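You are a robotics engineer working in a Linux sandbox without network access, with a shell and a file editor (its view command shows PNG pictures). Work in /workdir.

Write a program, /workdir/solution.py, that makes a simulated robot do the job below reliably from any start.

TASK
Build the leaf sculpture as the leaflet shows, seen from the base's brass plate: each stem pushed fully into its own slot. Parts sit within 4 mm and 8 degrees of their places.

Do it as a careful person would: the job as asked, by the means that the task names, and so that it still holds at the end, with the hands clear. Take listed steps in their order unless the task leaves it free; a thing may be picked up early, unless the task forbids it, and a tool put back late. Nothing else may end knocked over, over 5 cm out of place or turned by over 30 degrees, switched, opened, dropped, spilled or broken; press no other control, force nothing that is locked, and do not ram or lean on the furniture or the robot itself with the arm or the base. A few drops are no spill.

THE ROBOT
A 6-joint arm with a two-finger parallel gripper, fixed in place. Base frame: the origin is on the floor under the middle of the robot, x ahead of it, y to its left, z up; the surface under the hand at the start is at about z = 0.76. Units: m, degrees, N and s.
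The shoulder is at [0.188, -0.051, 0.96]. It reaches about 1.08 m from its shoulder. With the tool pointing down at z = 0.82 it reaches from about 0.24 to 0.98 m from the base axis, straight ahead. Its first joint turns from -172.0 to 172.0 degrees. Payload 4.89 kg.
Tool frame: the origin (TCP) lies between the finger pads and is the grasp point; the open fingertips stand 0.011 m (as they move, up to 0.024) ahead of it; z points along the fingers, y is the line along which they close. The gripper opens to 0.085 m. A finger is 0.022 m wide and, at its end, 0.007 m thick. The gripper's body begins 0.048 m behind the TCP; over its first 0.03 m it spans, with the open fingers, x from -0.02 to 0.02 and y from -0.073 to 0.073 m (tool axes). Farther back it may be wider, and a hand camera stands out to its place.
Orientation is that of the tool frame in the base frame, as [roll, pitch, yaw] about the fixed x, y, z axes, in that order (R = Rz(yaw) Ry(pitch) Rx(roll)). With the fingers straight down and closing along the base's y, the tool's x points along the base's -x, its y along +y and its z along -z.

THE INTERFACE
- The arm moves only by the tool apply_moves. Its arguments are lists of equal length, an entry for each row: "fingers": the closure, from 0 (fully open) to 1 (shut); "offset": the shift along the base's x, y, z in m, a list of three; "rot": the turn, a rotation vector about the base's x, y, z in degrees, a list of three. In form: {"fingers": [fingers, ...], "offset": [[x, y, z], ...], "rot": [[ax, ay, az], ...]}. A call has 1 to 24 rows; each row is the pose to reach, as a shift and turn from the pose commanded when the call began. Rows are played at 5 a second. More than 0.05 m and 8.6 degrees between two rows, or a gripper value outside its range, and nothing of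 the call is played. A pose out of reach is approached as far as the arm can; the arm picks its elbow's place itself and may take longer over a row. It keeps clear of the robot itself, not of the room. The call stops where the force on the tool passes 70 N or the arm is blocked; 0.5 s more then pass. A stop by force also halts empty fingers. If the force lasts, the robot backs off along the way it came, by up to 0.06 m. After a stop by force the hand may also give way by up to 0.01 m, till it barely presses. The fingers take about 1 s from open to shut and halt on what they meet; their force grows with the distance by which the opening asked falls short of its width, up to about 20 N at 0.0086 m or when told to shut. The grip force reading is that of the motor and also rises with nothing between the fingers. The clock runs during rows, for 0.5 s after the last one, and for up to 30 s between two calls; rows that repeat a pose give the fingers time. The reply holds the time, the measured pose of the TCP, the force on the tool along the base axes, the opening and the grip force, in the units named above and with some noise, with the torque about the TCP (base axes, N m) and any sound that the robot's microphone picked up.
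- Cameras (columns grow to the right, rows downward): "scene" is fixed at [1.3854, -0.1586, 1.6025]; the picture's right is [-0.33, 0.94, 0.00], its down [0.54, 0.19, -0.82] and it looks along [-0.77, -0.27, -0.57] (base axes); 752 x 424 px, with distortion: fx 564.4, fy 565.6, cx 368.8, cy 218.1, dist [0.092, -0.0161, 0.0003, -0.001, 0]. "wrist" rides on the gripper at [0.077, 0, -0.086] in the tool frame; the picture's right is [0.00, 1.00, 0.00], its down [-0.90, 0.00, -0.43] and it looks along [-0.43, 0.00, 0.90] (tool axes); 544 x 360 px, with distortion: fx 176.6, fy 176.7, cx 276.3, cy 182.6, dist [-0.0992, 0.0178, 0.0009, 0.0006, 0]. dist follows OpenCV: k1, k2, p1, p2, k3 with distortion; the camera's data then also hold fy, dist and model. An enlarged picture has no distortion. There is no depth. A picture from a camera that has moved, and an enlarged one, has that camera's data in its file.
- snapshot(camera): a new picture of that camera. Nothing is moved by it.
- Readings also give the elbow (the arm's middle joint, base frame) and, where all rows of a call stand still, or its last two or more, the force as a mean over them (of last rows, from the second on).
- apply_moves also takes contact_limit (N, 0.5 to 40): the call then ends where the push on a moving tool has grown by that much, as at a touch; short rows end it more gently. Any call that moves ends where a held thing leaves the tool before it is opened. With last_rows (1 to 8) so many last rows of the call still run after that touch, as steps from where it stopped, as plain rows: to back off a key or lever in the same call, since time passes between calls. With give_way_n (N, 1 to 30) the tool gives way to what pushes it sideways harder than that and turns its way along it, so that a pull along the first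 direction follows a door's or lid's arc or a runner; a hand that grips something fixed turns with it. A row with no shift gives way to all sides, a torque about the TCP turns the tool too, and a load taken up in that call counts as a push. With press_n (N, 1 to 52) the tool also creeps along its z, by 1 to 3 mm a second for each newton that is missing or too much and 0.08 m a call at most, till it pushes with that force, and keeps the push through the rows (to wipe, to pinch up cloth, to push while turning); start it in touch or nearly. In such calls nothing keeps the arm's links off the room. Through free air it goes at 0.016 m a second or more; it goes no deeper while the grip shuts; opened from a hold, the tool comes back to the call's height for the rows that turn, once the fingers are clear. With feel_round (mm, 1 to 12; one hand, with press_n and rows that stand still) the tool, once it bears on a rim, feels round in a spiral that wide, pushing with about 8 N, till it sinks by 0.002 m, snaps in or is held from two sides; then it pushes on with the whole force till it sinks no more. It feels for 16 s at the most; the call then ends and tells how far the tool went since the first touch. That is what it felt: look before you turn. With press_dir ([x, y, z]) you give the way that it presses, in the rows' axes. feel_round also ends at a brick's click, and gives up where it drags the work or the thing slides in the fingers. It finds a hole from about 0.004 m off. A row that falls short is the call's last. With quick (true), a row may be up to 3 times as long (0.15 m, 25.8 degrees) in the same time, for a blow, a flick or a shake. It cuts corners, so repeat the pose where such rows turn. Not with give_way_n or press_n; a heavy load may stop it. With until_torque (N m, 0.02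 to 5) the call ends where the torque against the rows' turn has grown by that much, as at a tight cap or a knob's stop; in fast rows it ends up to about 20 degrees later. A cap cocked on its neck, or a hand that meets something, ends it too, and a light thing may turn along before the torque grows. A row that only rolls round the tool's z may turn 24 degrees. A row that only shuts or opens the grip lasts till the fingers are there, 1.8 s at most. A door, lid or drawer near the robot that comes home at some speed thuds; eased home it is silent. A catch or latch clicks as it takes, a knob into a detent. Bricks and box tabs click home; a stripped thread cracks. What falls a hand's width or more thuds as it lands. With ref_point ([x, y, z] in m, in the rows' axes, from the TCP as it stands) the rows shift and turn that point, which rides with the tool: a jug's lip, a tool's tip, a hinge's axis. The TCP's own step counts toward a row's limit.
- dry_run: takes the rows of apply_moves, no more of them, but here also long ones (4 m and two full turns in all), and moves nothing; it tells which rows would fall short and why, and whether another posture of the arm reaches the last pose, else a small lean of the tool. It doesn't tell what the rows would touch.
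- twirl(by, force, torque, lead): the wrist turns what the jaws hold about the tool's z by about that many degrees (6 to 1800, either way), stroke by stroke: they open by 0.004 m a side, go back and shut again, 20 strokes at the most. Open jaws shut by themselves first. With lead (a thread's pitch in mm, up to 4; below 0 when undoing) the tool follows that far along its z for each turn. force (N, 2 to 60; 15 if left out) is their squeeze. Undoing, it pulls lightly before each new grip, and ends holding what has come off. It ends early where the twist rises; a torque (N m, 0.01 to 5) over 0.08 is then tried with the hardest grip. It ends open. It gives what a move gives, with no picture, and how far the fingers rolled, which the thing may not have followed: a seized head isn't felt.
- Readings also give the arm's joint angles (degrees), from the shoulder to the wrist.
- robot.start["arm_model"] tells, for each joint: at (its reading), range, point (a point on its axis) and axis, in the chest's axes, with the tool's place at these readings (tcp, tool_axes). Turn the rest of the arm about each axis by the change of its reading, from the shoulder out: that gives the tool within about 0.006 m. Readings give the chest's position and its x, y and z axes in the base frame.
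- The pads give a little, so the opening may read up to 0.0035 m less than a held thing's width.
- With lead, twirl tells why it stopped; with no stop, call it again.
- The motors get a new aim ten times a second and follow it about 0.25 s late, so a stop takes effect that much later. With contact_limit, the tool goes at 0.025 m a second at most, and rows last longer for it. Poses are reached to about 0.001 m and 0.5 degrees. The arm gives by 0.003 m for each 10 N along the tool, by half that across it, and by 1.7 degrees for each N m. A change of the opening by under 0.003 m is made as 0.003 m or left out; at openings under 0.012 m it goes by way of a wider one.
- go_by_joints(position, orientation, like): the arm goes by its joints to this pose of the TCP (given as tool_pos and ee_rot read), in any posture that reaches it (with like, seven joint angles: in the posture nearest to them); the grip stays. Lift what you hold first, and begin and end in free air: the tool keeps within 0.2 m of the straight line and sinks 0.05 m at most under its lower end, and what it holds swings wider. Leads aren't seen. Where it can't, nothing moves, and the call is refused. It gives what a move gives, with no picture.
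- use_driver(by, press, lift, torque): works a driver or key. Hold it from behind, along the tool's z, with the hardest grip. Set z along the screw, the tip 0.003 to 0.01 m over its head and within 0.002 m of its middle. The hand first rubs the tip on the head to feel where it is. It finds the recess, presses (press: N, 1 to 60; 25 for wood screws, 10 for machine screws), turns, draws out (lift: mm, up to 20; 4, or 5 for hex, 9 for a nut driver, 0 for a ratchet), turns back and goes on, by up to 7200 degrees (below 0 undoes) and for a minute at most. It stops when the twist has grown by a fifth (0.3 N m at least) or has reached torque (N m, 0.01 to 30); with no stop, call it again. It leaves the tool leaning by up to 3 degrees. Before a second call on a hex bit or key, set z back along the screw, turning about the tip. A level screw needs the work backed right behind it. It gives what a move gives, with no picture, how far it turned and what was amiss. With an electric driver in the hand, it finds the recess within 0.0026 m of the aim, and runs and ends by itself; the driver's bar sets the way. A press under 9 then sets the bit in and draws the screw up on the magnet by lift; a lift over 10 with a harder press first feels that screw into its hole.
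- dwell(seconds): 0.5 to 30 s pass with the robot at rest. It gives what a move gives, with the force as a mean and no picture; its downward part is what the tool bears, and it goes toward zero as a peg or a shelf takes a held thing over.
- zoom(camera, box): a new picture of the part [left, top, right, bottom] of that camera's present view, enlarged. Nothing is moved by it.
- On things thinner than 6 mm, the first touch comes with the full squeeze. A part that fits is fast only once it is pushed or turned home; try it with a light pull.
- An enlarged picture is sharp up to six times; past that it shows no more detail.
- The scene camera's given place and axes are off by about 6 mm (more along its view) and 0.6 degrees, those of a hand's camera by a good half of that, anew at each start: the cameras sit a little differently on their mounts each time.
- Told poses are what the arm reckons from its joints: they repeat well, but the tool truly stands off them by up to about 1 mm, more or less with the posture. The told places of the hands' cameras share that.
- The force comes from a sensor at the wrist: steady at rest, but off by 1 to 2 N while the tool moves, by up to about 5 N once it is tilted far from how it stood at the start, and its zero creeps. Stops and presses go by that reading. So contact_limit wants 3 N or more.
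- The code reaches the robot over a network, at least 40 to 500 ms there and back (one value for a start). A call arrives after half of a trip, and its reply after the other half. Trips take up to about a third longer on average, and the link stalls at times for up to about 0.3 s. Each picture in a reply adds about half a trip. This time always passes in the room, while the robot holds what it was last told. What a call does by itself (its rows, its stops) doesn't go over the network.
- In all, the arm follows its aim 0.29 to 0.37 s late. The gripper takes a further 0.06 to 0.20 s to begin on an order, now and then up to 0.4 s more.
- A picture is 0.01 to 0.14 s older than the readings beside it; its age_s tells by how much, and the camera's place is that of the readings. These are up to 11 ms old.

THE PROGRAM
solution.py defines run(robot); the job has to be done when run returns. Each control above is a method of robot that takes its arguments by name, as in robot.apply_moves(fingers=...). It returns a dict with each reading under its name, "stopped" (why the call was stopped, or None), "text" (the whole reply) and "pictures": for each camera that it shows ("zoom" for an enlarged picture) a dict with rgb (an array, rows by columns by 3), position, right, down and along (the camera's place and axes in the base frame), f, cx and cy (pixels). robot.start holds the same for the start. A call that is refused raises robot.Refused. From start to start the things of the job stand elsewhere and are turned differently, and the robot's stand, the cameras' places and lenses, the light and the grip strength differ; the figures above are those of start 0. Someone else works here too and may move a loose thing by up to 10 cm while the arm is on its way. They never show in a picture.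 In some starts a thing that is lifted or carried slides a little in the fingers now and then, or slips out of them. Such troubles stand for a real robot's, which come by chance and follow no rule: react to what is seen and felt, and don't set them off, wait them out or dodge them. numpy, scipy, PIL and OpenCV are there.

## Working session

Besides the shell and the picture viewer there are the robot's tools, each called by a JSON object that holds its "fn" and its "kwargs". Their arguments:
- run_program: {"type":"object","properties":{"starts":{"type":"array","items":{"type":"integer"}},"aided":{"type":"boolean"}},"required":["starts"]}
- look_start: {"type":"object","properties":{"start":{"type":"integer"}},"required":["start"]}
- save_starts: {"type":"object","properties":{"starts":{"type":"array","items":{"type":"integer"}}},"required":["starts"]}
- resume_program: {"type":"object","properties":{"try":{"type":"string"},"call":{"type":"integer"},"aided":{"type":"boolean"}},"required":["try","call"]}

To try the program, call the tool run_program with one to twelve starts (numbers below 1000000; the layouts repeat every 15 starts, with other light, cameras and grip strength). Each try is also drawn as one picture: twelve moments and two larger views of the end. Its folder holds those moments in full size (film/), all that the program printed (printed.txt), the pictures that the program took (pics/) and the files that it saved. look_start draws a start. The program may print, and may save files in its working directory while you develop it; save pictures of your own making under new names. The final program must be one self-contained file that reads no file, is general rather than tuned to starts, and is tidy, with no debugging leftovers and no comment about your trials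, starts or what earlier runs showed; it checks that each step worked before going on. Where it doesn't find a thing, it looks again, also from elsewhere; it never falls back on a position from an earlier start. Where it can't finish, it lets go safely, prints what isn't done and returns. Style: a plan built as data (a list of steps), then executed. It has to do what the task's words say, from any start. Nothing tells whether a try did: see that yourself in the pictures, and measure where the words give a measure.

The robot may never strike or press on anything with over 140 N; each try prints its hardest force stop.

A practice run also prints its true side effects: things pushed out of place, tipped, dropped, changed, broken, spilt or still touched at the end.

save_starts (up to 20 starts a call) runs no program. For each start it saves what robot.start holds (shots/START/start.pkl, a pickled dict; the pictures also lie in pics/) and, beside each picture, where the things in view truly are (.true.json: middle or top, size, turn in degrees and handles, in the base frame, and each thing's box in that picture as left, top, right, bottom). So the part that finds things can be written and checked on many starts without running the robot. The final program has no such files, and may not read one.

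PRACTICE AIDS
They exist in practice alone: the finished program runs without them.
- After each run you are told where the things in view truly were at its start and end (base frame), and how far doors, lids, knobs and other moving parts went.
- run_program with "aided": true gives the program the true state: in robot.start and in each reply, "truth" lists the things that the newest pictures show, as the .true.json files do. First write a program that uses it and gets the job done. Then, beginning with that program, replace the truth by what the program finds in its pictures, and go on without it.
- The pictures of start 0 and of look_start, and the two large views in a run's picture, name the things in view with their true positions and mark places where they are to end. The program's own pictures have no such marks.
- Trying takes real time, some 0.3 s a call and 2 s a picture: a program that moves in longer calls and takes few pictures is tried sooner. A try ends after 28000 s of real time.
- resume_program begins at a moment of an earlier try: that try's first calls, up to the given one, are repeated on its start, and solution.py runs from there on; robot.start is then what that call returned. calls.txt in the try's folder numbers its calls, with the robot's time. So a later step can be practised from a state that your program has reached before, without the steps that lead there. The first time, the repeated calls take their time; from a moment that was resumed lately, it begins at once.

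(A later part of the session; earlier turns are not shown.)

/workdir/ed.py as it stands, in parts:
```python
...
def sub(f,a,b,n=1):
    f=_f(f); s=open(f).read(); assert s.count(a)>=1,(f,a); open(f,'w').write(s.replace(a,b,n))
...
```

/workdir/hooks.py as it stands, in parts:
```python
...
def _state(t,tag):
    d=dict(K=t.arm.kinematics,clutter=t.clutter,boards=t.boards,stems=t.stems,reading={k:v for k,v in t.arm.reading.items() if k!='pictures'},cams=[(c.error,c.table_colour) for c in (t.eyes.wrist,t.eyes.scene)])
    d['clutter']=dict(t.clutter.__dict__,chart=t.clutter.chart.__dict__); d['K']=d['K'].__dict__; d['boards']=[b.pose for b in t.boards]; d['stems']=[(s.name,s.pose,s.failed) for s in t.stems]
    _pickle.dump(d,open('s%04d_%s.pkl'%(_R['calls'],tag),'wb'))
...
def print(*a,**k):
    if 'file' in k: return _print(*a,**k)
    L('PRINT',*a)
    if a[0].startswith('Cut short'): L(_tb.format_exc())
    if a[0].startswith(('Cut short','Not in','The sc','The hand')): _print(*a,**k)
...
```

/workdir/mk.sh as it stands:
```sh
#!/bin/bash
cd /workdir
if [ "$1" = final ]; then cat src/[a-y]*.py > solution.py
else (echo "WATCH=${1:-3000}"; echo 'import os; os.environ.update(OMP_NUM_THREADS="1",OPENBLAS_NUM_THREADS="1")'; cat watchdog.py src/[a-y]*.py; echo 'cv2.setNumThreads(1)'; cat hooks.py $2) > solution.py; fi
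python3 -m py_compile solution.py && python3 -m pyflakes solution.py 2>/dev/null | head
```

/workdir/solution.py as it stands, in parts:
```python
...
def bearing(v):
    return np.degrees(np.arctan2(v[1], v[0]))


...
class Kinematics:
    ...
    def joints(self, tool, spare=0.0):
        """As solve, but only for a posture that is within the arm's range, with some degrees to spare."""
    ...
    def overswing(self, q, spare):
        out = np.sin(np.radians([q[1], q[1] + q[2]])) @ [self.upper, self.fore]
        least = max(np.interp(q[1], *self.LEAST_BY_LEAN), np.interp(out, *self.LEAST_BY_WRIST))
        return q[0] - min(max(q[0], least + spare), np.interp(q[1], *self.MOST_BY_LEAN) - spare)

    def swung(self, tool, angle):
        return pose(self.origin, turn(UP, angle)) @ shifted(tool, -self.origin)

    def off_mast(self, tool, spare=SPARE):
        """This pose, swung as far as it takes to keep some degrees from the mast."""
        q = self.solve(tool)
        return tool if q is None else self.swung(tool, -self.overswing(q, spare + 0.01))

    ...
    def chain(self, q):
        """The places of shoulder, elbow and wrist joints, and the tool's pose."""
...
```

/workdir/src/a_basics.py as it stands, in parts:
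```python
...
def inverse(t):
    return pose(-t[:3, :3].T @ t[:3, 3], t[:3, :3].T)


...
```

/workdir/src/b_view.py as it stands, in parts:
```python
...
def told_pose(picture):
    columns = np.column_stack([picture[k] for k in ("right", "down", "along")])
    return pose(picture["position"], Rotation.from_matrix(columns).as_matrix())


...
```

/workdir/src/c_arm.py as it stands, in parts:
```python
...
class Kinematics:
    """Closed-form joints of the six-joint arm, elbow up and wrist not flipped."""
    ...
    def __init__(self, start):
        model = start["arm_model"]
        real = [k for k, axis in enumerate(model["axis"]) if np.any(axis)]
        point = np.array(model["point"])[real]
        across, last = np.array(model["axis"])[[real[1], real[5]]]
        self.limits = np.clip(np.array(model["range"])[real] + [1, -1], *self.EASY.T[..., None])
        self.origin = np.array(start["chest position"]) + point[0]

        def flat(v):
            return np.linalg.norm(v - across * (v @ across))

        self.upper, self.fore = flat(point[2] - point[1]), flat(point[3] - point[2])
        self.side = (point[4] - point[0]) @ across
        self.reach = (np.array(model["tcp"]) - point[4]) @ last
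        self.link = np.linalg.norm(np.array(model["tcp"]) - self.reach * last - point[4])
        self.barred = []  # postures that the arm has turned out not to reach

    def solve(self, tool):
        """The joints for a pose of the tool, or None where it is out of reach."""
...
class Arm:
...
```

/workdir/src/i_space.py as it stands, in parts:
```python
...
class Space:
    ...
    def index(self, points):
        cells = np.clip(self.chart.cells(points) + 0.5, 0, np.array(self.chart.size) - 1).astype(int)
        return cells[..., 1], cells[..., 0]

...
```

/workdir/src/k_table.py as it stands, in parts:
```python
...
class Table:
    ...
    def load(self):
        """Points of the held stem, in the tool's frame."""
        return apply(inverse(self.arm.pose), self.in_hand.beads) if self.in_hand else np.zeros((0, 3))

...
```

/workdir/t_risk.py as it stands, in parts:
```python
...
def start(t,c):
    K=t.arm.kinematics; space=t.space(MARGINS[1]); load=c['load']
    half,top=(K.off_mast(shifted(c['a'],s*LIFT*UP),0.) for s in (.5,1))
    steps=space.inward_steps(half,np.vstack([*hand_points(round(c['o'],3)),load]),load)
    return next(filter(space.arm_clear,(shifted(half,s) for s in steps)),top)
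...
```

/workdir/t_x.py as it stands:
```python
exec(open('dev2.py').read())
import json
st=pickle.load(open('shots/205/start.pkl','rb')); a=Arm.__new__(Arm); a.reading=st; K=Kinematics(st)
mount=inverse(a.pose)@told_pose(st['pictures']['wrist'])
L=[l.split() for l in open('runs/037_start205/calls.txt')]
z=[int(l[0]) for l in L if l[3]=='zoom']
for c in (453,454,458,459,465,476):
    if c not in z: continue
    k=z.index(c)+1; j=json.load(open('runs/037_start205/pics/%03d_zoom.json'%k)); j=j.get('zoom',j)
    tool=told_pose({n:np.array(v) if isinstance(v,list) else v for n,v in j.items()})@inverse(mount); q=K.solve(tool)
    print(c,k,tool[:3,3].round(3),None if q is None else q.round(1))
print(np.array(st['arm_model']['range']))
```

```bash
cd /workdir; export OMP_NUM_THREADS=1; sed -i 's/k=z.index(c)+1;/k=c-1 if os.path.exists("runs\/037_start205\/pics\/%03d_zoom.json"%(c-1)) and 0 else c;/' t_x.py; ls runs/037_start205/pics | grep json | sed 's/_zoom.json//' | awk '$1>=440 && $1<=490' | tr '\n' ' '; python3 - <<'EOF'
import json,glob
for k in range(440,490):
    try: j=json.load(open('/workdir/runs/037_start205/pics/%03d_zoom.json'%k))
    except Exception: continue
    if k==463: print(str(j)[:500])
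EOF
awk '$1>=440 && $1<=490 && $4=="zoom"{printf $1" "}' runs/037_start205/calls.txt
```

```text
442 443 444 445 447 448 449 450 452 453 454 455 457 458 459 460 462 463 464 465 467 468 469 470 472 473 474 475 480 481 482 483 488 489 {'position': [0.4717, -0.5631, 1.1598], 'right': [-0.9999, -0.0107, -0.0002], 'down': [-0.0098, 0.9022, 0.431], 'along': [-0.0046, 0.431, -0.9023], 'f': 417.4, 'cx': 526.5, 'cy': 147.7, 'age_s': 0.099}
440 441 442 446 447 453 454 458 459 465 476 477 478 479 481 482 483 484 485 486 488 489 490 
```

```bash
cd /workdir; export OMP_NUM_THREADS=1; cat > t_x.py <<'EOF'
exec(open('dev2.py').read())
import json
st=pickle.load(open('shots/205/start.pkl','rb')); a=Arm.__new__(Arm); a.reading=st; K=Kinematics(st)
mount=inverse(a.pose)@told_pose(st['pictures']['wrist'])
L=[l.split() for l in open('runs/037_start205/calls.txt')]
z=[int(l[0]) for l in L if l[3]=='zoom']
F=sorted(glob.glob('runs/037_start205/pics/*_zoom.json'),key=lambda f:int(f.split('/')[-1].split('_')[0])); print(len(z),len(F))
for c in (446,447,453,454,458,459,465,476):
    f=F[z.index(c)]; j=json.load(open(f))
    tool=told_pose({n:np.array(v) if isinstance(v,list) else v for n,v in j.items()})@inverse(mount); q=K.solve(tool)
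    print(c,f[-13:],tool[:3,3].round(3),tool[:3,2].round(2),None if q is None else q.round(1))
print(np.array(st['arm_model']['range']).tolist())
EOF
python3 t_x.py
```

```text
587 587
446 488_zoom.json [ 0.71  -0.558  0.836] [-0.  0. -1.] [ -49.6   59.7   44.5  104.1   90.  -109.5]
447 489_zoom.json [1.292 0.191 1.67 ] [-0.79 -0.56 -0.25] None
453 495_zoom.json [ 0.762 -0.559  0.833] [-0.01  0.01 -1.  ] [ -47.1   69.7   24.9   94.    90.  -107.1]
454 496_zoom.json [1.292 0.191 1.67 ] [-0.79 -0.56 -0.25] None
458 501_zoom.json [ 0.797 -0.53   0.839] [ 0.04  0.04 -1.  ] [-45.1  71.8  20.   91.7  86.7   5.1]
459 502_zoom.json [1.292 0.191 1.67 ] [-0.79 -0.56 -0.25] None
465 508_zoom.json [ 0.799 -0.529  0.834] [ 0.01  0.07 -1.  ] None
476 520_zoom.json [ 0.129 -0.382  1.099] [ 0.03 -0.28 -0.96] [-103.8  -27.7  122.3  110.2   84.2  -20.2]
[[-170.0, 170.0], [-95.0, 112.0], [0.0, 0.0], [2.0, 164.0], [-66.0, 273.0], [-170.0, 170.0], [-175.0, 175.0]]
```

```bash
cd /workdir; cat src/c_arm.py
```

```text
# ---------------------------------------------------------------------------
# The arm
# ---------------------------------------------------------------------------

SPARE = 1.0


class Kinematics:
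    """Closed-form joints of the six-joint arm, elbow up and wrist not flipped."""

    # The robot's mast limits the swing of the first joint, by the lean of the second and by how far out the wrist is.
    LEAST_BY_LEAN = (11, 17, 24, 42, 46, 50, 56), (-113.5, -107.5, -107.5, -115.5, -119, -124, -142)
    LEAST_BY_WRIST = (0.275, 0.3, 0.32, 0.335, 0.36), (-105, -107, -109.5, -113, -140)
    MOST_BY_LEAN = (-25, -19, -15, -2, 3), (29, 37, 66, 96, 118)
    # The last four joints keep within these angles, clear of straight and of folded postures.
    EASY = np.array([(-180, 180), (-180, 180), (8, 156), (-6, 231), (14, 166), (-180, 180)])

    def __init__(self, start):
        model = start["arm_model"]
        real = [k for k, axis in enumerate(model["axis"]) if np.any(axis)]
        point = np.array(model["point"])[real]
        across, last = np.array(model["axis"])[[real[1], real[5]]]
        self.limits = np.clip(np.array(model["range"])[real] + [1, -1], *self.EASY.T[..., None])
        self.origin = np.array(start["chest position"]) + point[0]

        def flat(v):
            return np.linalg.norm(v - across * (v @ across))

        self.upper, self.fore = flat(point[2] - point[1]), flat(point[3] - point[2])
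        self.side = (point[4] - point[0]) @ across
        self.reach = (np.array(model["tcp"]) - point[4]) @ last
        self.link = np.linalg.norm(np.array(model["tcp"]) - self.reach * last - point[4])
        self.barred = []  # postures that the arm has turned out not to reach

    def solve(self, tool):
        """The joints for a pose of the tool, or None where it is out of reach."""
        x, z = tool[:3, 0], tool[:3, 2]
        centre = tool[:3, 3] - self.reach * z - self.origin
        radius = np.hypot(centre[0], centre[1])
        if radius < self.side + 0.03:
            return None
        swing = bearing(centre) - np.degrees(np.arcsin(self.side / radius))
        out, across = heading(swing), heading(swing + 90)
        link = unit(np.cross(z, across))
        wrist = centre - self.link * link
        r, h = wrist @ out, wrist[2]
        cosine = (r * r + h * h - self.upper ** 2 - self.fore ** 2) / (2 * self.upper * self.fore)
        if abs(cosine) > 1:
            return None
        elbow = np.arccos(cosine)
        lift = np.arctan2(r, h) - np.arctan2(self.fore * np.sin(elbow), self.upper + self.fore * cosine)
        pitch = np.arctan2(-link[2], link @ out)
        yaw = np.arccos(np.clip(z @ across, -1, 1))
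        roll = np.arctan2(np.cross(-link, x) @ z, -link @ x)
        return np.array([swing, *np.degrees([lift, elbow, lift + elbow - pitch, yaw, roll])])

    def joints(self, tool, spare=0.0):
        """As solve, but only for a posture that is within the arm's range, with some degrees to spare."""
        q = self.solve(tool)
        if q is None or np.any(q < self.limits[:, 0] + 2 * spare) or np.any(q > self.limits[:, 1] - 2 * spare):
            return None
        if self.overswing(q, spare) or any(np.all(abs(q - other) < [3, 3, 6, 15, 15, 60]) for other in self.barred):
            return None
        return q

    def overswing(self, q, spare):
        out = np.sin(np.radians([q[1], q[1] + q[2]])) @ [self.upper, self.fore]
        least = max(np.interp(q[1], *self.LEAST_BY_LEAN), np.interp(out, *self.LEAST_BY_WRIST))
        return q[0] - min(max(q[0], least + spare), np.interp(q[1], *self.MOST_BY_LEAN) - spare)

    def swung(self, tool, angle):
        return pose(self.origin, turn(UP, angle)) @ shifted(tool, -self.origin)

    def off_mast(self, tool, spare=SPARE):
        """This pose, swung as far as it takes to keep some degrees from the mast."""
        q = self.solve(tool)
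        return tool if q is None else self.swung(tool, -self.overswing(q, spare + 0.01))

    def nearby(self, tool, yaws=(0,), partner=np.eye(4)):
        """This pose, or one that is a little nearer, farther or turned, that is in reach with its partner."""
        out = unit((tool[:3, 3] - self.origin) * [1, 1, 0])
        for shift, sign, yaw in itertools.product(np.arange(0, 0.3, 0.015), (-1, 1), yaws):
            moved = pose(tool[:3, 3] + sign * shift * out, turn(UP, yaw) @ tool[:3, :3])
            moved = self.off_mast(self.off_mast(moved @ partner) @ inverse(partner))
            a, b = self.joints(moved, SPARE), self.joints(moved @ partner, SPARE)
            if a is not None and b is not None and abs(a - b).max() < 40:
                return moved
        return None

    def chain(self, q):
        """The places of shoulder, elbow and wrist joints, and the tool's pose."""
        out, across = heading(q[0]), heading(q[0] + 90)

        def leaning(angle):
            return out * np.sin(np.radians(angle)) + UP * np.cos(np.radians(angle))

        elbow = self.origin + self.upper * leaning(q[1])
        wrist = elbow + self.fore * leaning(q[1] + q[2])
        link = leaning(q[1] + q[2] - q[3] + 90)
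        centre = wrist + self.side * across + self.link * link
        z = turn(-link, q[4] - 90) @ np.cross(across, link)
        places = np.array([self.origin + self.side * across, elbow + self.side * across, elbow,
                           wrist, wrist + self.side * across, centre])
        return places, pose(centre + self.reach * z, axes(z, turn(z, q[5]) @ -link))


class Blocked(Exception):
    """A step went otherwise than planned."""


class Surprised(Blocked):
    """Something is not where it was thought to be."""


class Arm:
    ROW_SHIFT, ROW_TURN, ROWS, FULL_OPENING = 0.045, 8.0, 22, 0.085

    def __init__(self, robot):
        self.robot, self.reading = robot, robot.start
        self.kinematics = Kinematics(robot.start)
        self.closure = 0.0

    @property
    def pose(self):
        rotation = Rotation.from_euler("xyz", self.reading["ee_rot"], degrees=True)
        return pose(self.reading["tool_pos"], rotation.as_matrix())

    @property
    def opening(self):
        return self.reading["grip_width"]

    def parts(self):
        """Convex solids round the hand and the links, as they stand."""
        fingers = [part * [1, side, 1] for part in finger_parts(max(self.opening, 0)) for side in (1, -1)]
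        places = self.kinematics.chain(self.kinematics.solve(self.pose))[0]
        ball = 0.072 * unit(np.delete(box(*[(-1, 0, 1)] * 3), 13, axis=0))
        links = [np.vstack([a + ball, b + ball]) for a, b in zip(places, places[1:])]
        return [apply(self.pose, part) for part in fingers + body_parts()], links

    def set_opening(self, opening):
        """Choose the opening that the next rows will ask for."""
        self.closure = float(np.clip(1 - opening / self.FULL_OPENING, 0, 1))

    def rows_between(self, a, b, pace=1.0):
        """Poses from a to b: in a straight line, turning as the joints would."""
        qa, qb = self.kinematics.solve(a), self.kinematics.solve(b)
        whole = turn_between(a, b)
        by_joints = qa is not None and qb is not None and max(np.linalg.norm(whole), abs(qa[5] - qb[5])) > 25
        shift = b[:3, 3] - a[:3, 3]
        angle = max(np.linalg.norm(whole), abs(qa[5] - qb[5] - qa[0] + qb[0]) if by_joints else 0)
        count = int(max(np.linalg.norm(shift) / self.ROW_SHIFT, angle / self.ROW_TURN) / pace) + 1
        for _ in range(6):
            rows = []
            for t in np.arange(1, count) / count:
                if by_joints:
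                    rotation = self.kinematics.chain(qa + (qb - qa) * t)[1][:3, :3]
                else:
                    rotation = Rotation.from_rotvec(whole * t, degrees=True).as_matrix() @ a[:3, :3]
                rows.append(pose(a[:3, 3] + shift * t, rotation))
            rows.append(b)
            widest = max(np.linalg.norm(turn_between(p, q)) for p, q in zip([a] + rows, rows))
            if widest <= self.ROW_TURN * pace:
                return rows
            count += 1 + int(count * min(widest / (self.ROW_TURN * pace) - 1, 0.5))
        raise Blocked("no smooth way between two poses")

    def rows_by_joints(self, a, b, pace):
        """Poses from a to b as the joints would go, keeping off the mast."""
        kinematics, rows = self.kinematics, [a]
        fine = [kinematics.off_mast(kinematics.chain(q)[1], 0.3)
                for q in np.linspace(kinematics.solve(a), kinematics.solve(b), 250)[1:-1]] + [b]
        for row, following in zip(fine, fine[1:]):
            if not is_near(rows[-1], following, pace * self.ROW_SHIFT, pace * self.ROW_TURN):
                rows.append(row)
        return rows[1:] + [b]

    def ways(self, a, b):
        """The ways from a to b that keep within reach, the straighter first, each as poses half a row apart."""
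        def within_reach(rows):
            return all(self.kinematics.joints(row) is not None for row in rows[1:-1])

        yield from filter(within_reach, [self.rows_between(a, b, 0.5)])
        arc = self.rows_by_joints(a, b, 0.5)
        places = np.array([row[:3, 3] for row in [a] + arc])
        walked = np.linalg.norm(np.diff(places, axis=0), axis=1).cumsum() + 1e-9
        inwards = places[0] + np.outer(walked / walked[-1], places[-1] - places[0]) - places[1:]
        yield from filter(within_reach, ([shifted(row, share * way) for row, way in zip(arc, inwards)]
                                         for share in (0.75, 0.4, 0)))

    def play(self, rows, **options):
        """Go through these poses; tells why the arm stopped short, or None."""
        origin = self.pose
        for first in range(0, len(rows), self.ROWS):
            part = rows[first:first + self.ROWS]
            self.reading = self.robot.apply_moves(
                fingers=[self.closure] * len(part),
                offset=[(row[:3, 3] - origin[:3, 3]).tolist() for row in part],
                rot=[turn_between(origin, row).tolist() for row in part], **options)
            if self.reading["stopped"]:
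                return self.reading["stopped"]
            origin = part[-1]
            if "out of reach" in self.reading["text"] and not is_near(self.pose, origin, 0.002, 1.0):
                self.kinematics.barred.append(self.kinematics.solve(self.pose))
                raise Blocked("the arm can't reach there")
        return None

    def follow(self, rows, **options):
        """Go through free air along these poses and come to rest."""
        stop = self.play(rows + rows[-1:], **options)
        if stop:
            raise Surprised(stop)

    def go(self, goal, pace=0.25):
        self.follow(self.rows_between(self.pose, goal, pace))

    def feel(self, near, far, limit):
        """Go to one pose and creep on to the other, but stop at a touch; tells whether there was one."""
        rows = self.rows_between(self.pose, near, 0.15) + self.rows_between(near, far, 0.025)
        return self.play(rows + rows[-1:], contact_limit=limit) is not None

    def grip(self, opening):
        self.set_opening(opening)
        self.play([self.pose] * 2)
```

```bash
cd /workdir; grep -n "solve(" src/*.py; sed -n 215,260p src/i_space.py; cat src/m_run.py
```

```text
src/c_arm.py:35:    def solve(self, tool):
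src/c_arm.py:59:        q = self.solve(tool)
src/c_arm.py:76:        q = self.solve(tool)
src/c_arm.py:135:        places = self.kinematics.chain(self.kinematics.solve(self.pose))[0]
src/c_arm.py:146:        qa, qb = self.kinematics.solve(a), self.kinematics.solve(b)
src/c_arm.py:171:                for q in np.linspace(kinematics.solve(a), kinematics.solve(b), 250)[1:-1]] + [b]
src/c_arm.py:203:                self.kinematics.barred.append(self.kinematics.solve(self.pose))
src/d_fit.py:67:            step = -np.linalg.solve(slope.T @ (w[:, None] * slope) + np.diag(spread ** -2.0),
src/i_space.py:239:        places = self.kinematics.chain(self.kinematics.solve(tool))[0]
        tool = at @ grasp.tool
        rise = max(0.0005 - self.above(self.fine, apply(tool, hand_points(grasp.opening(self.margin))[0])), 0)
        tool = shifted(tool, rise * UP)
        return tool if rise <= most and self.workable(tool, grasp) else None

    def fitted(self, at, grasp):
        """This grasp on a stem at this pose, made as shallow as it has to be; or None."""
        tool = self.eased(at, grasp, grasp.spare)
        if tool is None:
            return None
        return replace(grasp, tool=inverse(at) @ tool, grounded=grasp.grounded or tool[2, 3] > (at @ grasp.tool)[2, 3])

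    def stem_clear(self, stem, at):
        """Whether a stem can be lowered to stand at this pose."""
        points = apply(at, stem_beads(stem.length)[0])[:, :2]
        return not len(self.beads) or cKDTree(self.beads[:, :2]).query(points)[0].min() > 0.006

    def load_clear(self, points):
        near = len(self.points) and cKDTree(self.points).query(points)[0].min() < 0.008 + self.margin
        return not near and self.above(self.rough, points) > 0.004

    def in_sight(self, tool, opening, points, eye):
        """The share of these points that neither the robot nor anything else hides from the eye."""
        rays = (points[:, None] + np.geomspace(0.004, 0.9, 60)[:, None] * unit(eye - points)[:, None]).reshape(-1, 3)
        places = self.kinematics.chain(self.kinematics.solve(tool))[0]
        links = cKDTree(np.linspace(places[:-1], places[1:], 10).reshape(-1, 3)).query(rays)[0] - 0.09
        room = np.min([*hand_gaps(tool, opening, rays, 0.004), links, self.above(self.all, rays[:, None])], axis=0)
        return (room.reshape(len(points), -1).min(1) > 0).mean()

    def is_high(self, tool, body):
        """Whether these points in the tool's frame are well above all that is near them."""
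        return self.above(self.wide, apply(tool, body)) > 0.008 + 2 * self.margin

    def shortfall(self, tool, load):
        """How much nearer to the table's edge a load is than it should be."""
        return max(INLAND - self.clutter.inland(apply(tool, load)).min(), 0) if len(load) else 0

    def inward_steps(self, tool, body, load):
        """Steps up and in from the table's edge that are free for a load, the better first."""
        shortfall = self.shortfall(tool, load)
        if shortfall < 0.015 or not self.is_high(tool, body):
            return []
        steps = [0.036 * heading(angle) + CLIMB_STEP * UP for angle in range(0, 360, 30)]
        gains = [shortfall - self.shortfall(shifted(tool, step), load) for step in steps]
        return [steps[k] for k in np.argsort(gains)[::-1] if gains[k] > 0.014
                and all(self.is_high(shifted(tool, share * steps[k]), body) for share in (0.5, 1))]
# ---------------------------------------------------------------------------
# The plan
# ---------------------------------------------------------------------------

# The leaflet's design, from left to right as seen from the brass plate
SLOTS = ["short gold", "tall black", "medium green", "tall gold", "short black",
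         "tall green", "medium gold", "short green", "medium black"]

PLAN = [
    (Builder.survey,),
    (Builder.seat, ["short gold", "short black", "short green"]),
    (Builder.seat, ["medium green", "medium gold", "medium black"]),
    (Builder.seat, ["tall black", "tall gold", "tall green"]),
    (Builder.inspect,),
]

# What is done before a step that was cut short is tried again, and at the end whatever came of the plan
REMEDY = [(Builder.let_go_safely,), (Builder.survey,)]
ENDING = [(Builder.let_go_safely,)]
RETRIES = 3


def perform(builder, steps):
    """Carry out these steps; tells whether nothing cut them short."""
    try:
        for step, *arguments in steps:
            step(builder, *arguments)
    except Exception as trouble:
        print(f"Cut short: {trouble}")
        return False
    return True


def run(robot):
    builder = Builder(robot)
    for slot, name in enumerate(SLOTS):
        builder.stems[name].slot = slot
    for step in PLAN:
        if not any(perform(builder, before + [step]) for before in [[]] + RETRIES * [REMEDY]):
            break
    if not any(perform(builder, ENDING) for _ in range(RETRIES)):
        print("The hand could not be drawn clear.")
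    undone = [name for name in SLOTS if not builder.stems[name].is_home()]
    print(f"Not in their slots: the {', '.join(undone)} stems." if undone else "The sculpture is built.")
```

```bash
cd /workdir; cat ed.py; grep -n "def lift" -A32 src/k_table.py
```

```text
import os
def _f(f):
    for g in ('src/'+f+'.py','src/'+f,f):
        if os.path.exists(g): return g
    raise FileNotFoundError(f)
def sub(f,a,b,n=1):
    f=_f(f); s=open(f).read(); assert s.count(a)>=1,(f,a); open(f,'w').write(s.replace(a,b,n))
def between(f,a,b,new):
    f=_f(f); s=open(f).read(); i=s.index(a); j=s.index(b,i) if b else len(s); open(f,'w').write(s[:i]+new+s[j:])
81:    def lift(self):
82-        """Lift the held stem a little: straight at first, then in from the table's edge if there is room."""
83-        arm, space, load = self.arm, self.space(MARGINS[1]), self.load()
84-        half, top = (arm.kinematics.off_mast(shifted(arm.pose, share * LIFT * UP), 0.0) for share in (0.5, 1))
85-        steps = space.inward_steps(half, np.vstack([*hand_points(round(arm.opening, 3)), load]), load)
86-        top = next(filter(space.arm_clear, (shifted(half, step) for step in steps)), top)
87-        self.carry(arm.rows_between(arm.pose, half, 0.25) + arm.rows_between(half, top, 0.25))
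88-
89-    def cross(self, goal):
90-        """Go from one pose high over the table to another; tells whether there was a way."""
91-        rows = next(self.arm.ways(self.arm.pose, goal), None)
92-        if rows:
93-            self.carry(rows[1::2] + [goal])
94-        return bool(rows)
95-
96-    def rise(self):
97-        """Take the hand up over all that stands on the table, and open it wide if it is empty."""
98-        arm, height = self.arm, self.SAFE_HEIGHT + 0.1 * bool(self.in_hand)
99-        steps = [arm.kinematics.off_mast(arm.pose)]
100-        if self.clutter:
101-            steps += self.space(MARGINS[-1]).climb(steps[0], round(max(arm.opening, 0), 3), self.load())[1:]
102-        self.carry(arm.rows_between(arm.pose, steps[0]) + [step for step in steps[1:] if step[2, 3] < height])
103-        top = arm.kinematics.nearby(shifted(arm.pose, max(height - arm.pose[2, 3], 0) * UP))
104-        if top is not None:
105-            self.carry([arm.kinematics.off_mast(row) for row in arm.rows_between(arm.pose, top, 0.5)])
106-        if not self.in_hand:
107-            arm.set_opening(arm.FULL_OPENING)
108-
109-    def directions(self):
110-        """The level ways from the base to the block, and across that away from the robot."""
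111-        along = unit((self.block.pose - self.base.pose)[:3, 3] * [1, 1, 0])
112-        across = np.cross(UP, along)
113-        return along, across * np.sign(across @ (self.block.pose[:3, 3] - self.arm.kinematics.origin))
```

```bash
cd /workdir; cp -r src src_bak_2125; cat > e2.py <<'EOF'
from ed import *
sub('c_arm','''    def solve(self, tool):
        """The joints for a pose of the tool, or None where it is out of reach."""
        x, z = tool[:3, 0], tool[:3, 2]
        centre = tool[:3, 3] - self.reach * z - self.origin
        radius = np.hypot(centre[0], centre[1])
        if radius < self.side + 0.03:
            return None
        swing = bearing(centre) - np.degrees(np.arcsin(self.side / radius))
''','''    def centre(self, tool):
        """Where the last two joints' axes meet, from the shoulder."""
        return tool[:3, 3] - self.reach * tool[:3, 2] - self.origin

    def solve(self, tool):
        """The joints for a pose of the tool; for one that is out of reach, those that come nearest."""
        x, z, centre = tool[:3, 0], tool[:3, 2], self.centre(tool)
        swing = bearing(centre) - np.degrees(np.arcsin(self.side / max(np.hypot(*centre[:2]), self.side)))
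''')
sub('c_arm','''        if abs(cosine) > 1:
            return None
        elbow = np.arccos(cosine)
''','''        elbow = np.arccos(min(max(cosine, -1), 1))
''')
sub('c_arm','''        """As solve, but only for a posture that is within the arm's range, with some degrees to spare."""
        q = self.solve(tool)
        if q is None or np.any(q < self.limits[:, 0] + 2 * spare) or np.any(q > self.limits[:, 1] - 2 * spare):
''','''        """As solve, but None unless the posture is within the arm's range, with some degrees to spare."""
        if np.hypot(*self.centre(tool)[:2]) < self.side + 0.03:
            return None
        q = self.solve(tool)
        if np.any(q < self.limits[:, 0] + 2 * spare) or np.any(q > self.limits[:, 1] - 2 * spare):
''')
sub('c_arm','''        q = self.solve(tool)
        return tool if q is None else self.swung(tool, -self.overswing(q, spare + 0.01))
''','''        return self.swung(tool, -self.overswing(self.solve(tool), spare + 0.01))
''')
sub('c_arm','''        by_joints = qa is not None and qb is not None and max(np.linalg.norm(whole), abs(qa[5] - qb[5])) > 25
''','''        by_joints = max(np.linalg.norm(whole), abs(qa[5] - qb[5])) > 25
''')
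EOF
python3 e2.py; ./mk.sh final; python3 lint.py; awk 'length>120' solution.py; cp solution.py final_v2.py
cat > t_kin.py <<'EOF'
import pickle, numpy as np, importlib.util, glob, time
def load(f):
    s=importlib.util.spec_from_file_location(f[:-3],f); m=importlib.util.module_from_spec(s); 
    import sys; sys.modules[f[:-3]]=m; s.loader.exec_module(m); return m
A,B=load('final_v1.py'),load('final_v2.py')
from scipy.spatial.transform import Rotation
st=pickle.load(open(sorted(glob.glob('shots/*/start.pkl'))[0],'rb'))
a,b=A.Kinematics(st),B.Kinematics(st)
print(a.side,a.limits)
rng=np.random.default_rng(0); n=0; bad=0; none=0
for i in range(20000):
    T=np.eye(4); T[:3,3]=rng.uniform([-0.3,-1.2,0.75],[1.3,0.8,1.3]); 
    T[:3,:3]=Rotation.from_rotvec(rng.normal(size=3)*0.7).as_matrix()@Rotation.from_euler('xyz',[180,0,rng.uniform(-180,180)],degrees=True).as_matrix()
    qa,qb=a.joints(T),b.joints(T)
    if (qa is None)!=(qb is None) or (qa is not None and abs(qa-qb).max()>1e-9): bad+=1
    n+=qa is not None
    q=b.solve(T); assert np.isfinite(q).all(); b.chain(q); b.off_mast(T)
    none+=a.solve(T) is None
print(n,bad,none)
EOF
python3 t_kin.py; diff final_v1.py final_v2.py | head -70
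```

```text
unused globals ['run']
unused def run
0.13396744 [[-169.  169.]
 [ -94.  111.]
 [   8.  156.]
 [  -6.  231.]
 [  14.  166.]
 [-174.  174.]]
6733 0 10214
337a338,341
>     def centre(self, tool):
>         """Where the last two joints' axes meet, from the shoulder."""
>         return tool[:3, 3] - self.reach * tool[:3, 2] - self.origin
> 
339,345c343,345
<         """The joints for a pose of the tool, or None where it is out of reach."""
<         x, z = tool[:3, 0], tool[:3, 2]
<         centre = tool[:3, 3] - self.reach * z - self.origin
<         radius = np.hypot(centre[0], centre[1])
<         if radius < self.side + 0.03:
<             return None
<         swing = bearing(centre) - np.degrees(np.arcsin(self.side / radius))
---
>         """The joints for a pose of the tool; for one that is out of reach, those that come nearest."""
>         x, z, centre = tool[:3, 0], tool[:3, 2], self.centre(tool)
>         swing = bearing(centre) - np.degrees(np.arcsin(self.side / max(np.hypot(*centre[:2]), self.side)))
351,353c351
<         if abs(cosine) > 1:
<             return None
<         elbow = np.arccos(cosine)
---
>         elbow = np.arccos(min(max(cosine, -1), 1))
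361c359,361
<         """As solve, but only for a posture that is within the arm's range, with some degrees to spare."""
---
>         """As solve, but None unless the posture is within the arm's range, with some degrees to spare."""
>         if np.hypot(*self.centre(tool)[:2]) < self.side + 0.03:
>             return None
363c363
<         if q is None or np.any(q < self.limits[:, 0] + 2 * spare) or np.any(q > self.limits[:, 1] - 2 * spare):
---
>         if np.any(q < self.limits[:, 0] + 2 * spare) or np.any(q > self.limits[:, 1] - 2 * spare):
379,380c379
<         q = self.solve(tool)
<         return tool if q is None else self.swung(tool, -self.overswing(q, spare + 0.01))
---
>         return self.swung(tool, -self.overswing(self.solve(tool), spare + 0.01))
451c450
<         by_joints = qa is not None and qb is not None and max(np.linalg.norm(whole), abs(qa[5] - qb[5])) > 25
---
>         by_joints = max(np.linalg.norm(whole), abs(qa[5] - qb[5])) > 25
```

```bash
cd /workdir; cmp solution.py final_v2.py && echo same; python3 -c "import ast;ast.parse(open('solution.py').read());print('ok')"; wc -l solution.py; grep -n "truth\|open(\|watchdog" solution.py
```

```text
same
ok
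2417 solution.py
```

{"fn": "run_program", "kwargs": {"starts": [208,209,210,211]}}

```text
start 208: the program ran to its end; ended at 1620 s after 845 calls; force stops 0; side effects: none; picture: runs/039_start208/film.png
truly, at the start (base frame, m): sculpture base middle [0.183, -0.474, 0.776], turned 147.0 degrees; short gold leaf stem middle [0.729, -0.415, 0.765], turned 56.0 degrees; short green leaf stem middle [0.609, -0.361, 0.765], turned -94.0 degrees; short black leaf stem middle [0.52, -0.417, 0.818], turned -180.0 degrees; medium gold leaf stem middle [0.589, -0.611, 0.778], turned 47.0 degrees; medium green leaf stem middle [0.697, -0.574, 0.765], turned 151.0 degrees; medium black leaf stem middle [0.765, -0.394, 0.765], turned -145.0 degrees; tall gold leaf stem middle [0.778, -0.538, 0.774], turned -37.0 degrees; tall green leaf stem middle [0.763, -0.671, 0.768], turned 46.0 degrees; tall black leaf stem middle [0.566, -0.405, 0.787], turned -130.0 degrees; teaspoon middle [-0.14, -0.69, 0.767], turned 80.0 degrees; sculpture leaflet middle [0.196, -0.743, 0.893], turned -180.0 degrees; mug middle [-0.26, -0.7, 0.807], turned 150.0 degrees; right table drawer middle [-0.1, -0.51, 0.65], slid to 0.0 (shut 0.0, open 0.33)
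truly, at the end (base frame, m): sculpture base middle [0.183, -0.474, 0.776], turned 147.0 degrees; short gold leaf stem middle [0.324, -0.552, 0.826], turned -31.0 degrees; short green leaf stem middle [0.076, -0.419, 0.826], turned 149.0 degrees; short black leaf stem middle [0.19, -0.464, 0.826], turned 146.0 degrees; medium gold leaf stem middle [0.123, -0.42, 0.848], turned -34.0 degrees; medium green leaf stem middle [0.257, -0.508, 0.848], turned -33.0 degrees; medium black leaf stem middle [0.056, -0.377, 0.848], turned 144.0 degrees; tall gold leaf stem middle [0.21, -0.506, 0.871], turned 146.0 degrees; tall green leaf stem middle [0.143, -0.463, 0.871], turned 147.0 degrees; tall black leaf stem middle [0.277, -0.55, 0.871], turned 145.0 degrees; sculpture leaflet middle [0.196, -0.743, 0.893], turned -180.0 degrees; teaspoon middle [-0.14, -0.69, 0.767], turned 80.0 degrees
truly, parts that move: right table drawer slides from 0 (shut) to 330 (open) mm: 0 at the start, 0 to 0 on the way, 0 at the end; remote power key slides from 0 (shut) to 2 (open) mm: -0 at the start, -0 to -0 on the way, -0 at the end; remote louder key slides from 0 (shut) to 2 (open) mm: -0 at the start, -0 to -0 on the way, -0 at the end; remote channel key slides from 0 (shut) to 2 (open) mm: -0 at the start, -0 to -0 on the way, -0 at the end; remote mute key slides from 0 (shut) to 2 (open) mm: -0 at the start, -0 to -0 on the way, -0 at the end; remote quieter key slides from 0 (shut) to 2 (open) mm: -0 at the start, -0 to -0 on the way, -0 at the end; spray trigger turns from 0 (shut) to 20 (open) degrees: -0 at the start, -0 to -0 on the way, -0 at the end; left table drawer slides from 0 (shut) to 330 (open) mm: 0 at the start, 0 to 0 on the way, 0 at the end
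short gold stem: held so, it leaves no room for the hand
medium black stem: it would not go into its hole
tall black stem: held so, it leaves no room for the hand
The sculpture is built.

start 209: the program ran to its end; ended at 1281 s after 614 calls; force stops 0; side effects: none; picture: runs/039_start209/film.png
truly, at the start (base frame, m): sculpture base middle [0.201, -0.451, 0.776], turned -158.0 degrees; short gold leaf stem middle [0.708, -0.387, 0.765], turned -58.0 degrees; short green leaf stem middle [0.448, -0.505, 0.787], turned -107.0 degrees; short black leaf stem middle [0.542, -0.363, 0.765], turned 101.0 degrees; medium gold leaf stem middle [0.535, -0.482, 0.84], turned 180.0 degrees; medium green leaf stem middle [0.488, -0.663, 0.774], turned 82.0 degrees; medium black leaf stem middle [0.725, -0.588, 0.765], turned -95.0 degrees; tall gold leaf stem middle [0.592, -0.691, 0.765], turned 6.0 degrees; tall green leaf stem middle [0.71, -0.373, 0.769], turned -108.0 degrees; tall black leaf stem middle [0.685, -0.665, 0.767], turned -138.0 degrees; sculpture leaflet middle [0.243, -0.744, 0.893], turned -178.0 degrees; teaspoon middle [-0.19, -0.69, 0.767], turned 80.0 degrees
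truly, at the end (base frame, m): sculpture base middle [0.201, -0.451, 0.776], turned -158.0 degrees; short gold leaf stem middle [0.344, -0.379, 0.826], turned 23.0 degrees; short green leaf stem middle [0.095, -0.508, 0.826], turned -157.0 degrees; short black leaf stem middle [0.197, -0.44, 0.826], turned -157.0 degrees; medium gold leaf stem middle [0.123, -0.471, 0.848], turned 22.0 degrees; medium green leaf stem middle [0.271, -0.41, 0.848], turned -157.0 degrees; medium black leaf stem middle [0.049, -0.501, 0.848], turned -157.0 degrees; tall gold leaf stem middle [0.243, -0.447, 0.871], turned -156.0 degrees; tall green leaf stem middle [0.169, -0.478, 0.871], turned 23.0 degrees; tall black leaf stem middle [0.317, -0.417, 0.871], turned 23.0 degrees; sculpture leaflet middle [0.243, -0.744, 0.893], turned -178.0 degrees
truly, parts that move: remote power key slides from 0 (shut) to 2 (open) mm: -0 at the start, -0 to -0 on the way, -0 at the end; remote louder key slides from 0 (shut) to 2 (open) mm: -0 at the start, -0 to -0 on the way, -0 at the end; remote channel key slides from 0 (shut) to 2 (open) mm: -0 at the start, -0 to -0 on the way, -0 at the end; remote quieter key slides from 0 (shut) to 2 (open) mm: -0 at the start, -0 to -0 on the way, -0 at the end; remote mute key slides from 0 (shut) to 2 (open) mm: -0 at the start, -0 to -0 on the way, -0 at the end; spray trigger turns from 0 (shut) to 20 (open) degrees: -0 at the start, -0 to -0 on the way, -0 at the end; left table drawer slides from 0 (shut) to 330 (open) mm: 0 at the start, 0 to 0 on the way, 0 at the end; right table drawer slides from 0 (shut) to 330 (open) mm: 0 at the start, 0 to 0 on the way, 0 at the end
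tall gold stem: the stem slipped out of the fingers
The sculpture is built.

start 210: the program ran to its end; ended at 1247 s after 771 calls; force stops 1, the hardest at 70 N; side effects: none; picture: runs/039_start210/film.png
truly, at the start (base frame, m): sculpture base middle [0.026, -0.546, 0.776], turned 14.0 degrees; short gold leaf stem middle [0.693, -0.625, 0.765], turned 80.0 degrees; short green leaf stem middle [0.44, -0.404, 0.765], turned 90.0 degrees; short black leaf stem middle [0.611, -0.663, 0.765], turned -95.0 degrees; medium gold leaf stem middle [0.719, -0.506, 0.765], turned -135.0 degrees; medium green leaf stem middle [0.369, -0.531, 0.765], turned 136.0 degrees; medium black leaf stem middle [0.658, -0.42, 0.765], turned -113.0 degrees; tall gold leaf stem middle [0.559, -0.757, 0.774], turned 89.0 degrees; tall green leaf stem middle [0.438, -0.695, 0.765], turned 20.0 degrees; tall black leaf stem middle [0.678, -0.625, 0.774], turned 107.0 degrees; sculpture leaflet middle [0.198, -0.78, 0.893], turned 171.0 degrees; teaspoon middle [-0.19, -0.74, 0.767], turned 80.0 degrees; right table drawer middle [-0.15, -0.56, 0.65], slid to 0.0 (shut 0.0, open 0.33)
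truly, at the end (base frame, m): sculpture base middle [0.026, -0.546, 0.776], turned 14.0 degrees; short gold leaf stem middle [-0.127, -0.596, 0.826], turned -167.0 degrees; short green leaf stem middle [0.139, -0.506, 0.826], turned 13.0 degrees; short black leaf stem middle [0.029, -0.558, 0.826], turned -169.0 degrees; medium gold leaf stem middle [0.106, -0.539, 0.848], turned 13.0 degrees; medium green leaf stem middle [-0.049, -0.577, 0.848], turned 11.0 degrees; medium black leaf stem middle [0.184, -0.52, 0.848], turned -169.0 degrees; tall gold leaf stem middle [-0.016, -0.544, 0.871], turned 13.0 degrees; tall green leaf stem middle [0.062, -0.525, 0.871], turned -167.0 degrees; tall black leaf stem middle [-0.094, -0.563, 0.871], turned 12.0 degrees; sculpture leaflet middle [0.198, -0.78, 0.893], turned 171.0 degrees; teaspoon middle [-0.19, -0.74, 0.767], turned 80.0 degrees
truly, parts that move: right table drawer slides from 0 (shut) to 330 (open) mm: 0 at the start, 0 to 0 on the way, 0 at the end; remote power key slides from 0 (shut) to 2 (open) mm: -0 at the start, -0 to -0 on the way, -0 at the end; remote louder key slides from 0 (shut) to 2 (open) mm: -0 at the start, -0 to -0 on the way, -0 at the end; remote channel key slides from 0 (shut) to 2 (open) mm: -0 at the start, -0 to -0 on the way, -0 at the end; remote quieter key slides from 0 (shut) to 2 (open) mm: -0 at the start, -0 to -0 on the way, -0 at the end; remote mute key slides from 0 (shut) to 2 (open) mm: -0 at the start, -0 to -0 on the way, -0 at the end; spray trigger turns from 0 (shut) to 20 (open) degrees: -0 at the start, -0 to -0 on the way, -0 at the end; left table drawer slides from 0 (shut) to 330 (open) mm: 0 at the start, 0 to 0 on the way, 0 at the end
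The sculpture is built.

start 211: the program ran to its end; ended at 933 s after 599 calls; force stops 0; side effects: none; picture: runs/039_start211/film.png
truly, at the start (base frame, m): sculpture base middle [0.207, -0.492, 0.776], turned -27.0 degrees; short gold leaf stem middle [0.567, -0.396, 0.787], turned -175.0 degrees; short green leaf stem middle [0.68, -0.632, 0.765], turned 1.0 degrees; short black leaf stem middle [0.534, -0.597, 0.773], turned -81.0 degrees; medium gold leaf stem middle [0.834, -0.496, 0.769], turned -131.0 degrees; medium green leaf stem middle [0.737, -0.372, 0.765], turned -127.0 degrees; medium black leaf stem middle [0.835, -0.485, 0.765], turned 91.0 degrees; tall gold leaf stem middle [0.534, -0.61, 0.765], turned 35.0 degrees; tall green leaf stem middle [0.801, -0.628, 0.765], turned 71.0 degrees; tall black leaf stem middle [0.58, -0.49, 0.787], turned -129.0 degrees; sculpture leaflet middle [0.278, -0.739, 0.893], turned -178.0 degrees; leaf packing block middle [0.635, -0.482, 0.772], turned -180.0 degrees; remote power key middle [0.617, -0.654, 0.784], slid to -0.0 (shut 0.0, open 0.002)
truly, at the end (base frame, m): sculpture base middle [0.207, -0.492, 0.776], turned -27.0 degrees; short gold leaf stem middle [0.059, -0.429, 0.826], turned -28.0 degrees; short green leaf stem middle [0.319, -0.536, 0.826], turned -27.0 degrees; short black leaf stem middle [0.201, -0.502, 0.826], turned 153.0 degrees; medium gold leaf stem middle [0.273, -0.539, 0.848], turned 151.0 degrees; medium green leaf stem middle [0.13, -0.465, 0.848], turned -29.0 degrees; medium black leaf stem middle [0.344, -0.576, 0.848], turned -28.0 degrees; tall gold leaf stem middle [0.177, -0.463, 0.871], turned -30.0 degrees; tall green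 leaf stem middle [0.248, -0.499, 0.871], turned -29.0 degrees; tall black leaf stem middle [0.106, -0.426, 0.871], turned 153.0 degrees; sculpture leaflet middle [0.278, -0.739, 0.893], turned -178.0 degrees; teaspoon middle [-0.09, -0.69, 0.767], turned 80.0 degrees
truly, parts that move: remote power key slides from 0 (shut) to 2 (open) mm: -0 at the start, -0 to -0 on the way, -0 at the end; remote louder key slides from 0 (shut) to 2 (open) mm: -0 at the start, -0 to -0 on the way, -0 at the end; remote channel key slides from 0 (shut) to 2 (open) mm: -0 at the start, -0 to -0 on the way, -0 at the end; remote quieter key slides from 0 (shut) to 2 (open) mm: -0 at the start, -0 to -0 on the way, -0 at the end; remote mute key slides from 0 (shut) to 2 (open) mm: -0 at the start, -0 to -0 on the way, -0 at the end; spray trigger turns from 0 (shut) to 20 (open) degrees: -0 at the start, -0 to -0 on the way, -0 at the end; right table drawer slides from 0 (shut) to 330 (open) mm: 0 at the start, 0 to 0 on the way, 0 at the end; left table drawer slides from 0 (shut) to 330 (open) mm: 0 at the start, 0 to 0 on the way, 0 at the end
short gold stem: the stem slipped out of the fingers
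The sculpture is built.
```

```bash
cd /workdir; cat chk.py; python3 chk.py <<'EOF'
208 0.183 -0.474 147 0.324 -0.552 0.826 -31 0.076 -0.419 0.826 149 0.19 -0.464 0.826 146 0.123 -0.42 0.848 -34 0.257 -0.508 0.848 -33 0.056 -0.377 0.848 144 0.21 -0.506 0.871 146 0.143 -0.463 0.871 147 0.277 -0.55 0.871 145
209 0.201 -0.451 -158 0.344 -0.379 0.826 23 0.095 -0.508 0.826 -157 0.197 -0.44 0.826 -157 0.123 -0.471 0.848 22 0.271 -0.41 0.848 -157 0.049 -0.501 0.848 -157 0.243 -0.447 0.871 -156 0.169 -0.478 0.871 23 0.317 -0.417 0.871 23
210 0.026 -0.546 14 -0.127 -0.596 0.826 -167 0.139 -0.506 0.826 13 0.029 -0.558 0.826 -169 0.106 -0.539 0.848 13 -0.049 -0.577 0.848 11 0.184 -0.52 0.848 -169 -0.016 -0.544 0.871 13 0.062 -0.525 0.871 -167 -0.094 -0.563 0.871 12
211 0.207 -0.492 -27 0.059 -0.429 0.826 -28 0.319 -0.536 0.826 -27 0.201 -0.502 0.826 153 0.273 -0.539 0.848 151 0.13 -0.465 0.848 -29 0.344 -0.576 0.848 -28 0.177 -0.463 0.871 -30 0.248 -0.499 0.871 -29 0.106 -0.426 0.871 153
EOF
ls runs/039_start210 | head; grep -n -i "force\b\|70 N\|stopped" runs/039_start210/calls.txt | grep -v "contact_limit" | head -20; head -5 runs/039_start210/calls.txt | cut -c1-300
```

```text
# stdin lines: start | base x y yaw | then x y z yaw for sgo sgr sbl mgo mgr mbl tgo tgr tbl
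import sys,numpy as np
slot=[0,7,4,6,2,8,3,5,1]; Z=[.8255]*3+[.848]*3+[.8705]*3
for l in sys.stdin:
    v=[float(x) for x in l.replace(',',' ').split()]; b=np.array(v[1:3]); a=np.radians(v[3]); S=np.reshape(v[4:],(9,4))
    r=np.array([np.cos(a),np.sin(a)]); n=np.array([np.sin(a),-np.cos(a)])
    e=[np.linalg.norm([*(s[:2]-b-(k-4)*.04*r-(.012 if k%2==0 else -.012)*n),s[2]-z]) for s,k,z in zip(S,slot,Z)]
    print(int(v[0]),'worst %.1f mm'%(1e3*max(e)),'%.0f deg'%abs((S[:,3]-v[3]+90)%180-90).max())
208 worst 1.1 mm 3 deg
209 worst 1.5 mm 2 deg
210 worst 1.1 mm 3 deg
211 worst 1.4 mm 3 deg
calls.txt
film
film.png
pics
printed.txt
solution.py
1 1.1 s apply_moves
2 2.6 s apply_moves
3 2.8 s zoom
4 3.1 s zoom
5 3.4 s zoom
```

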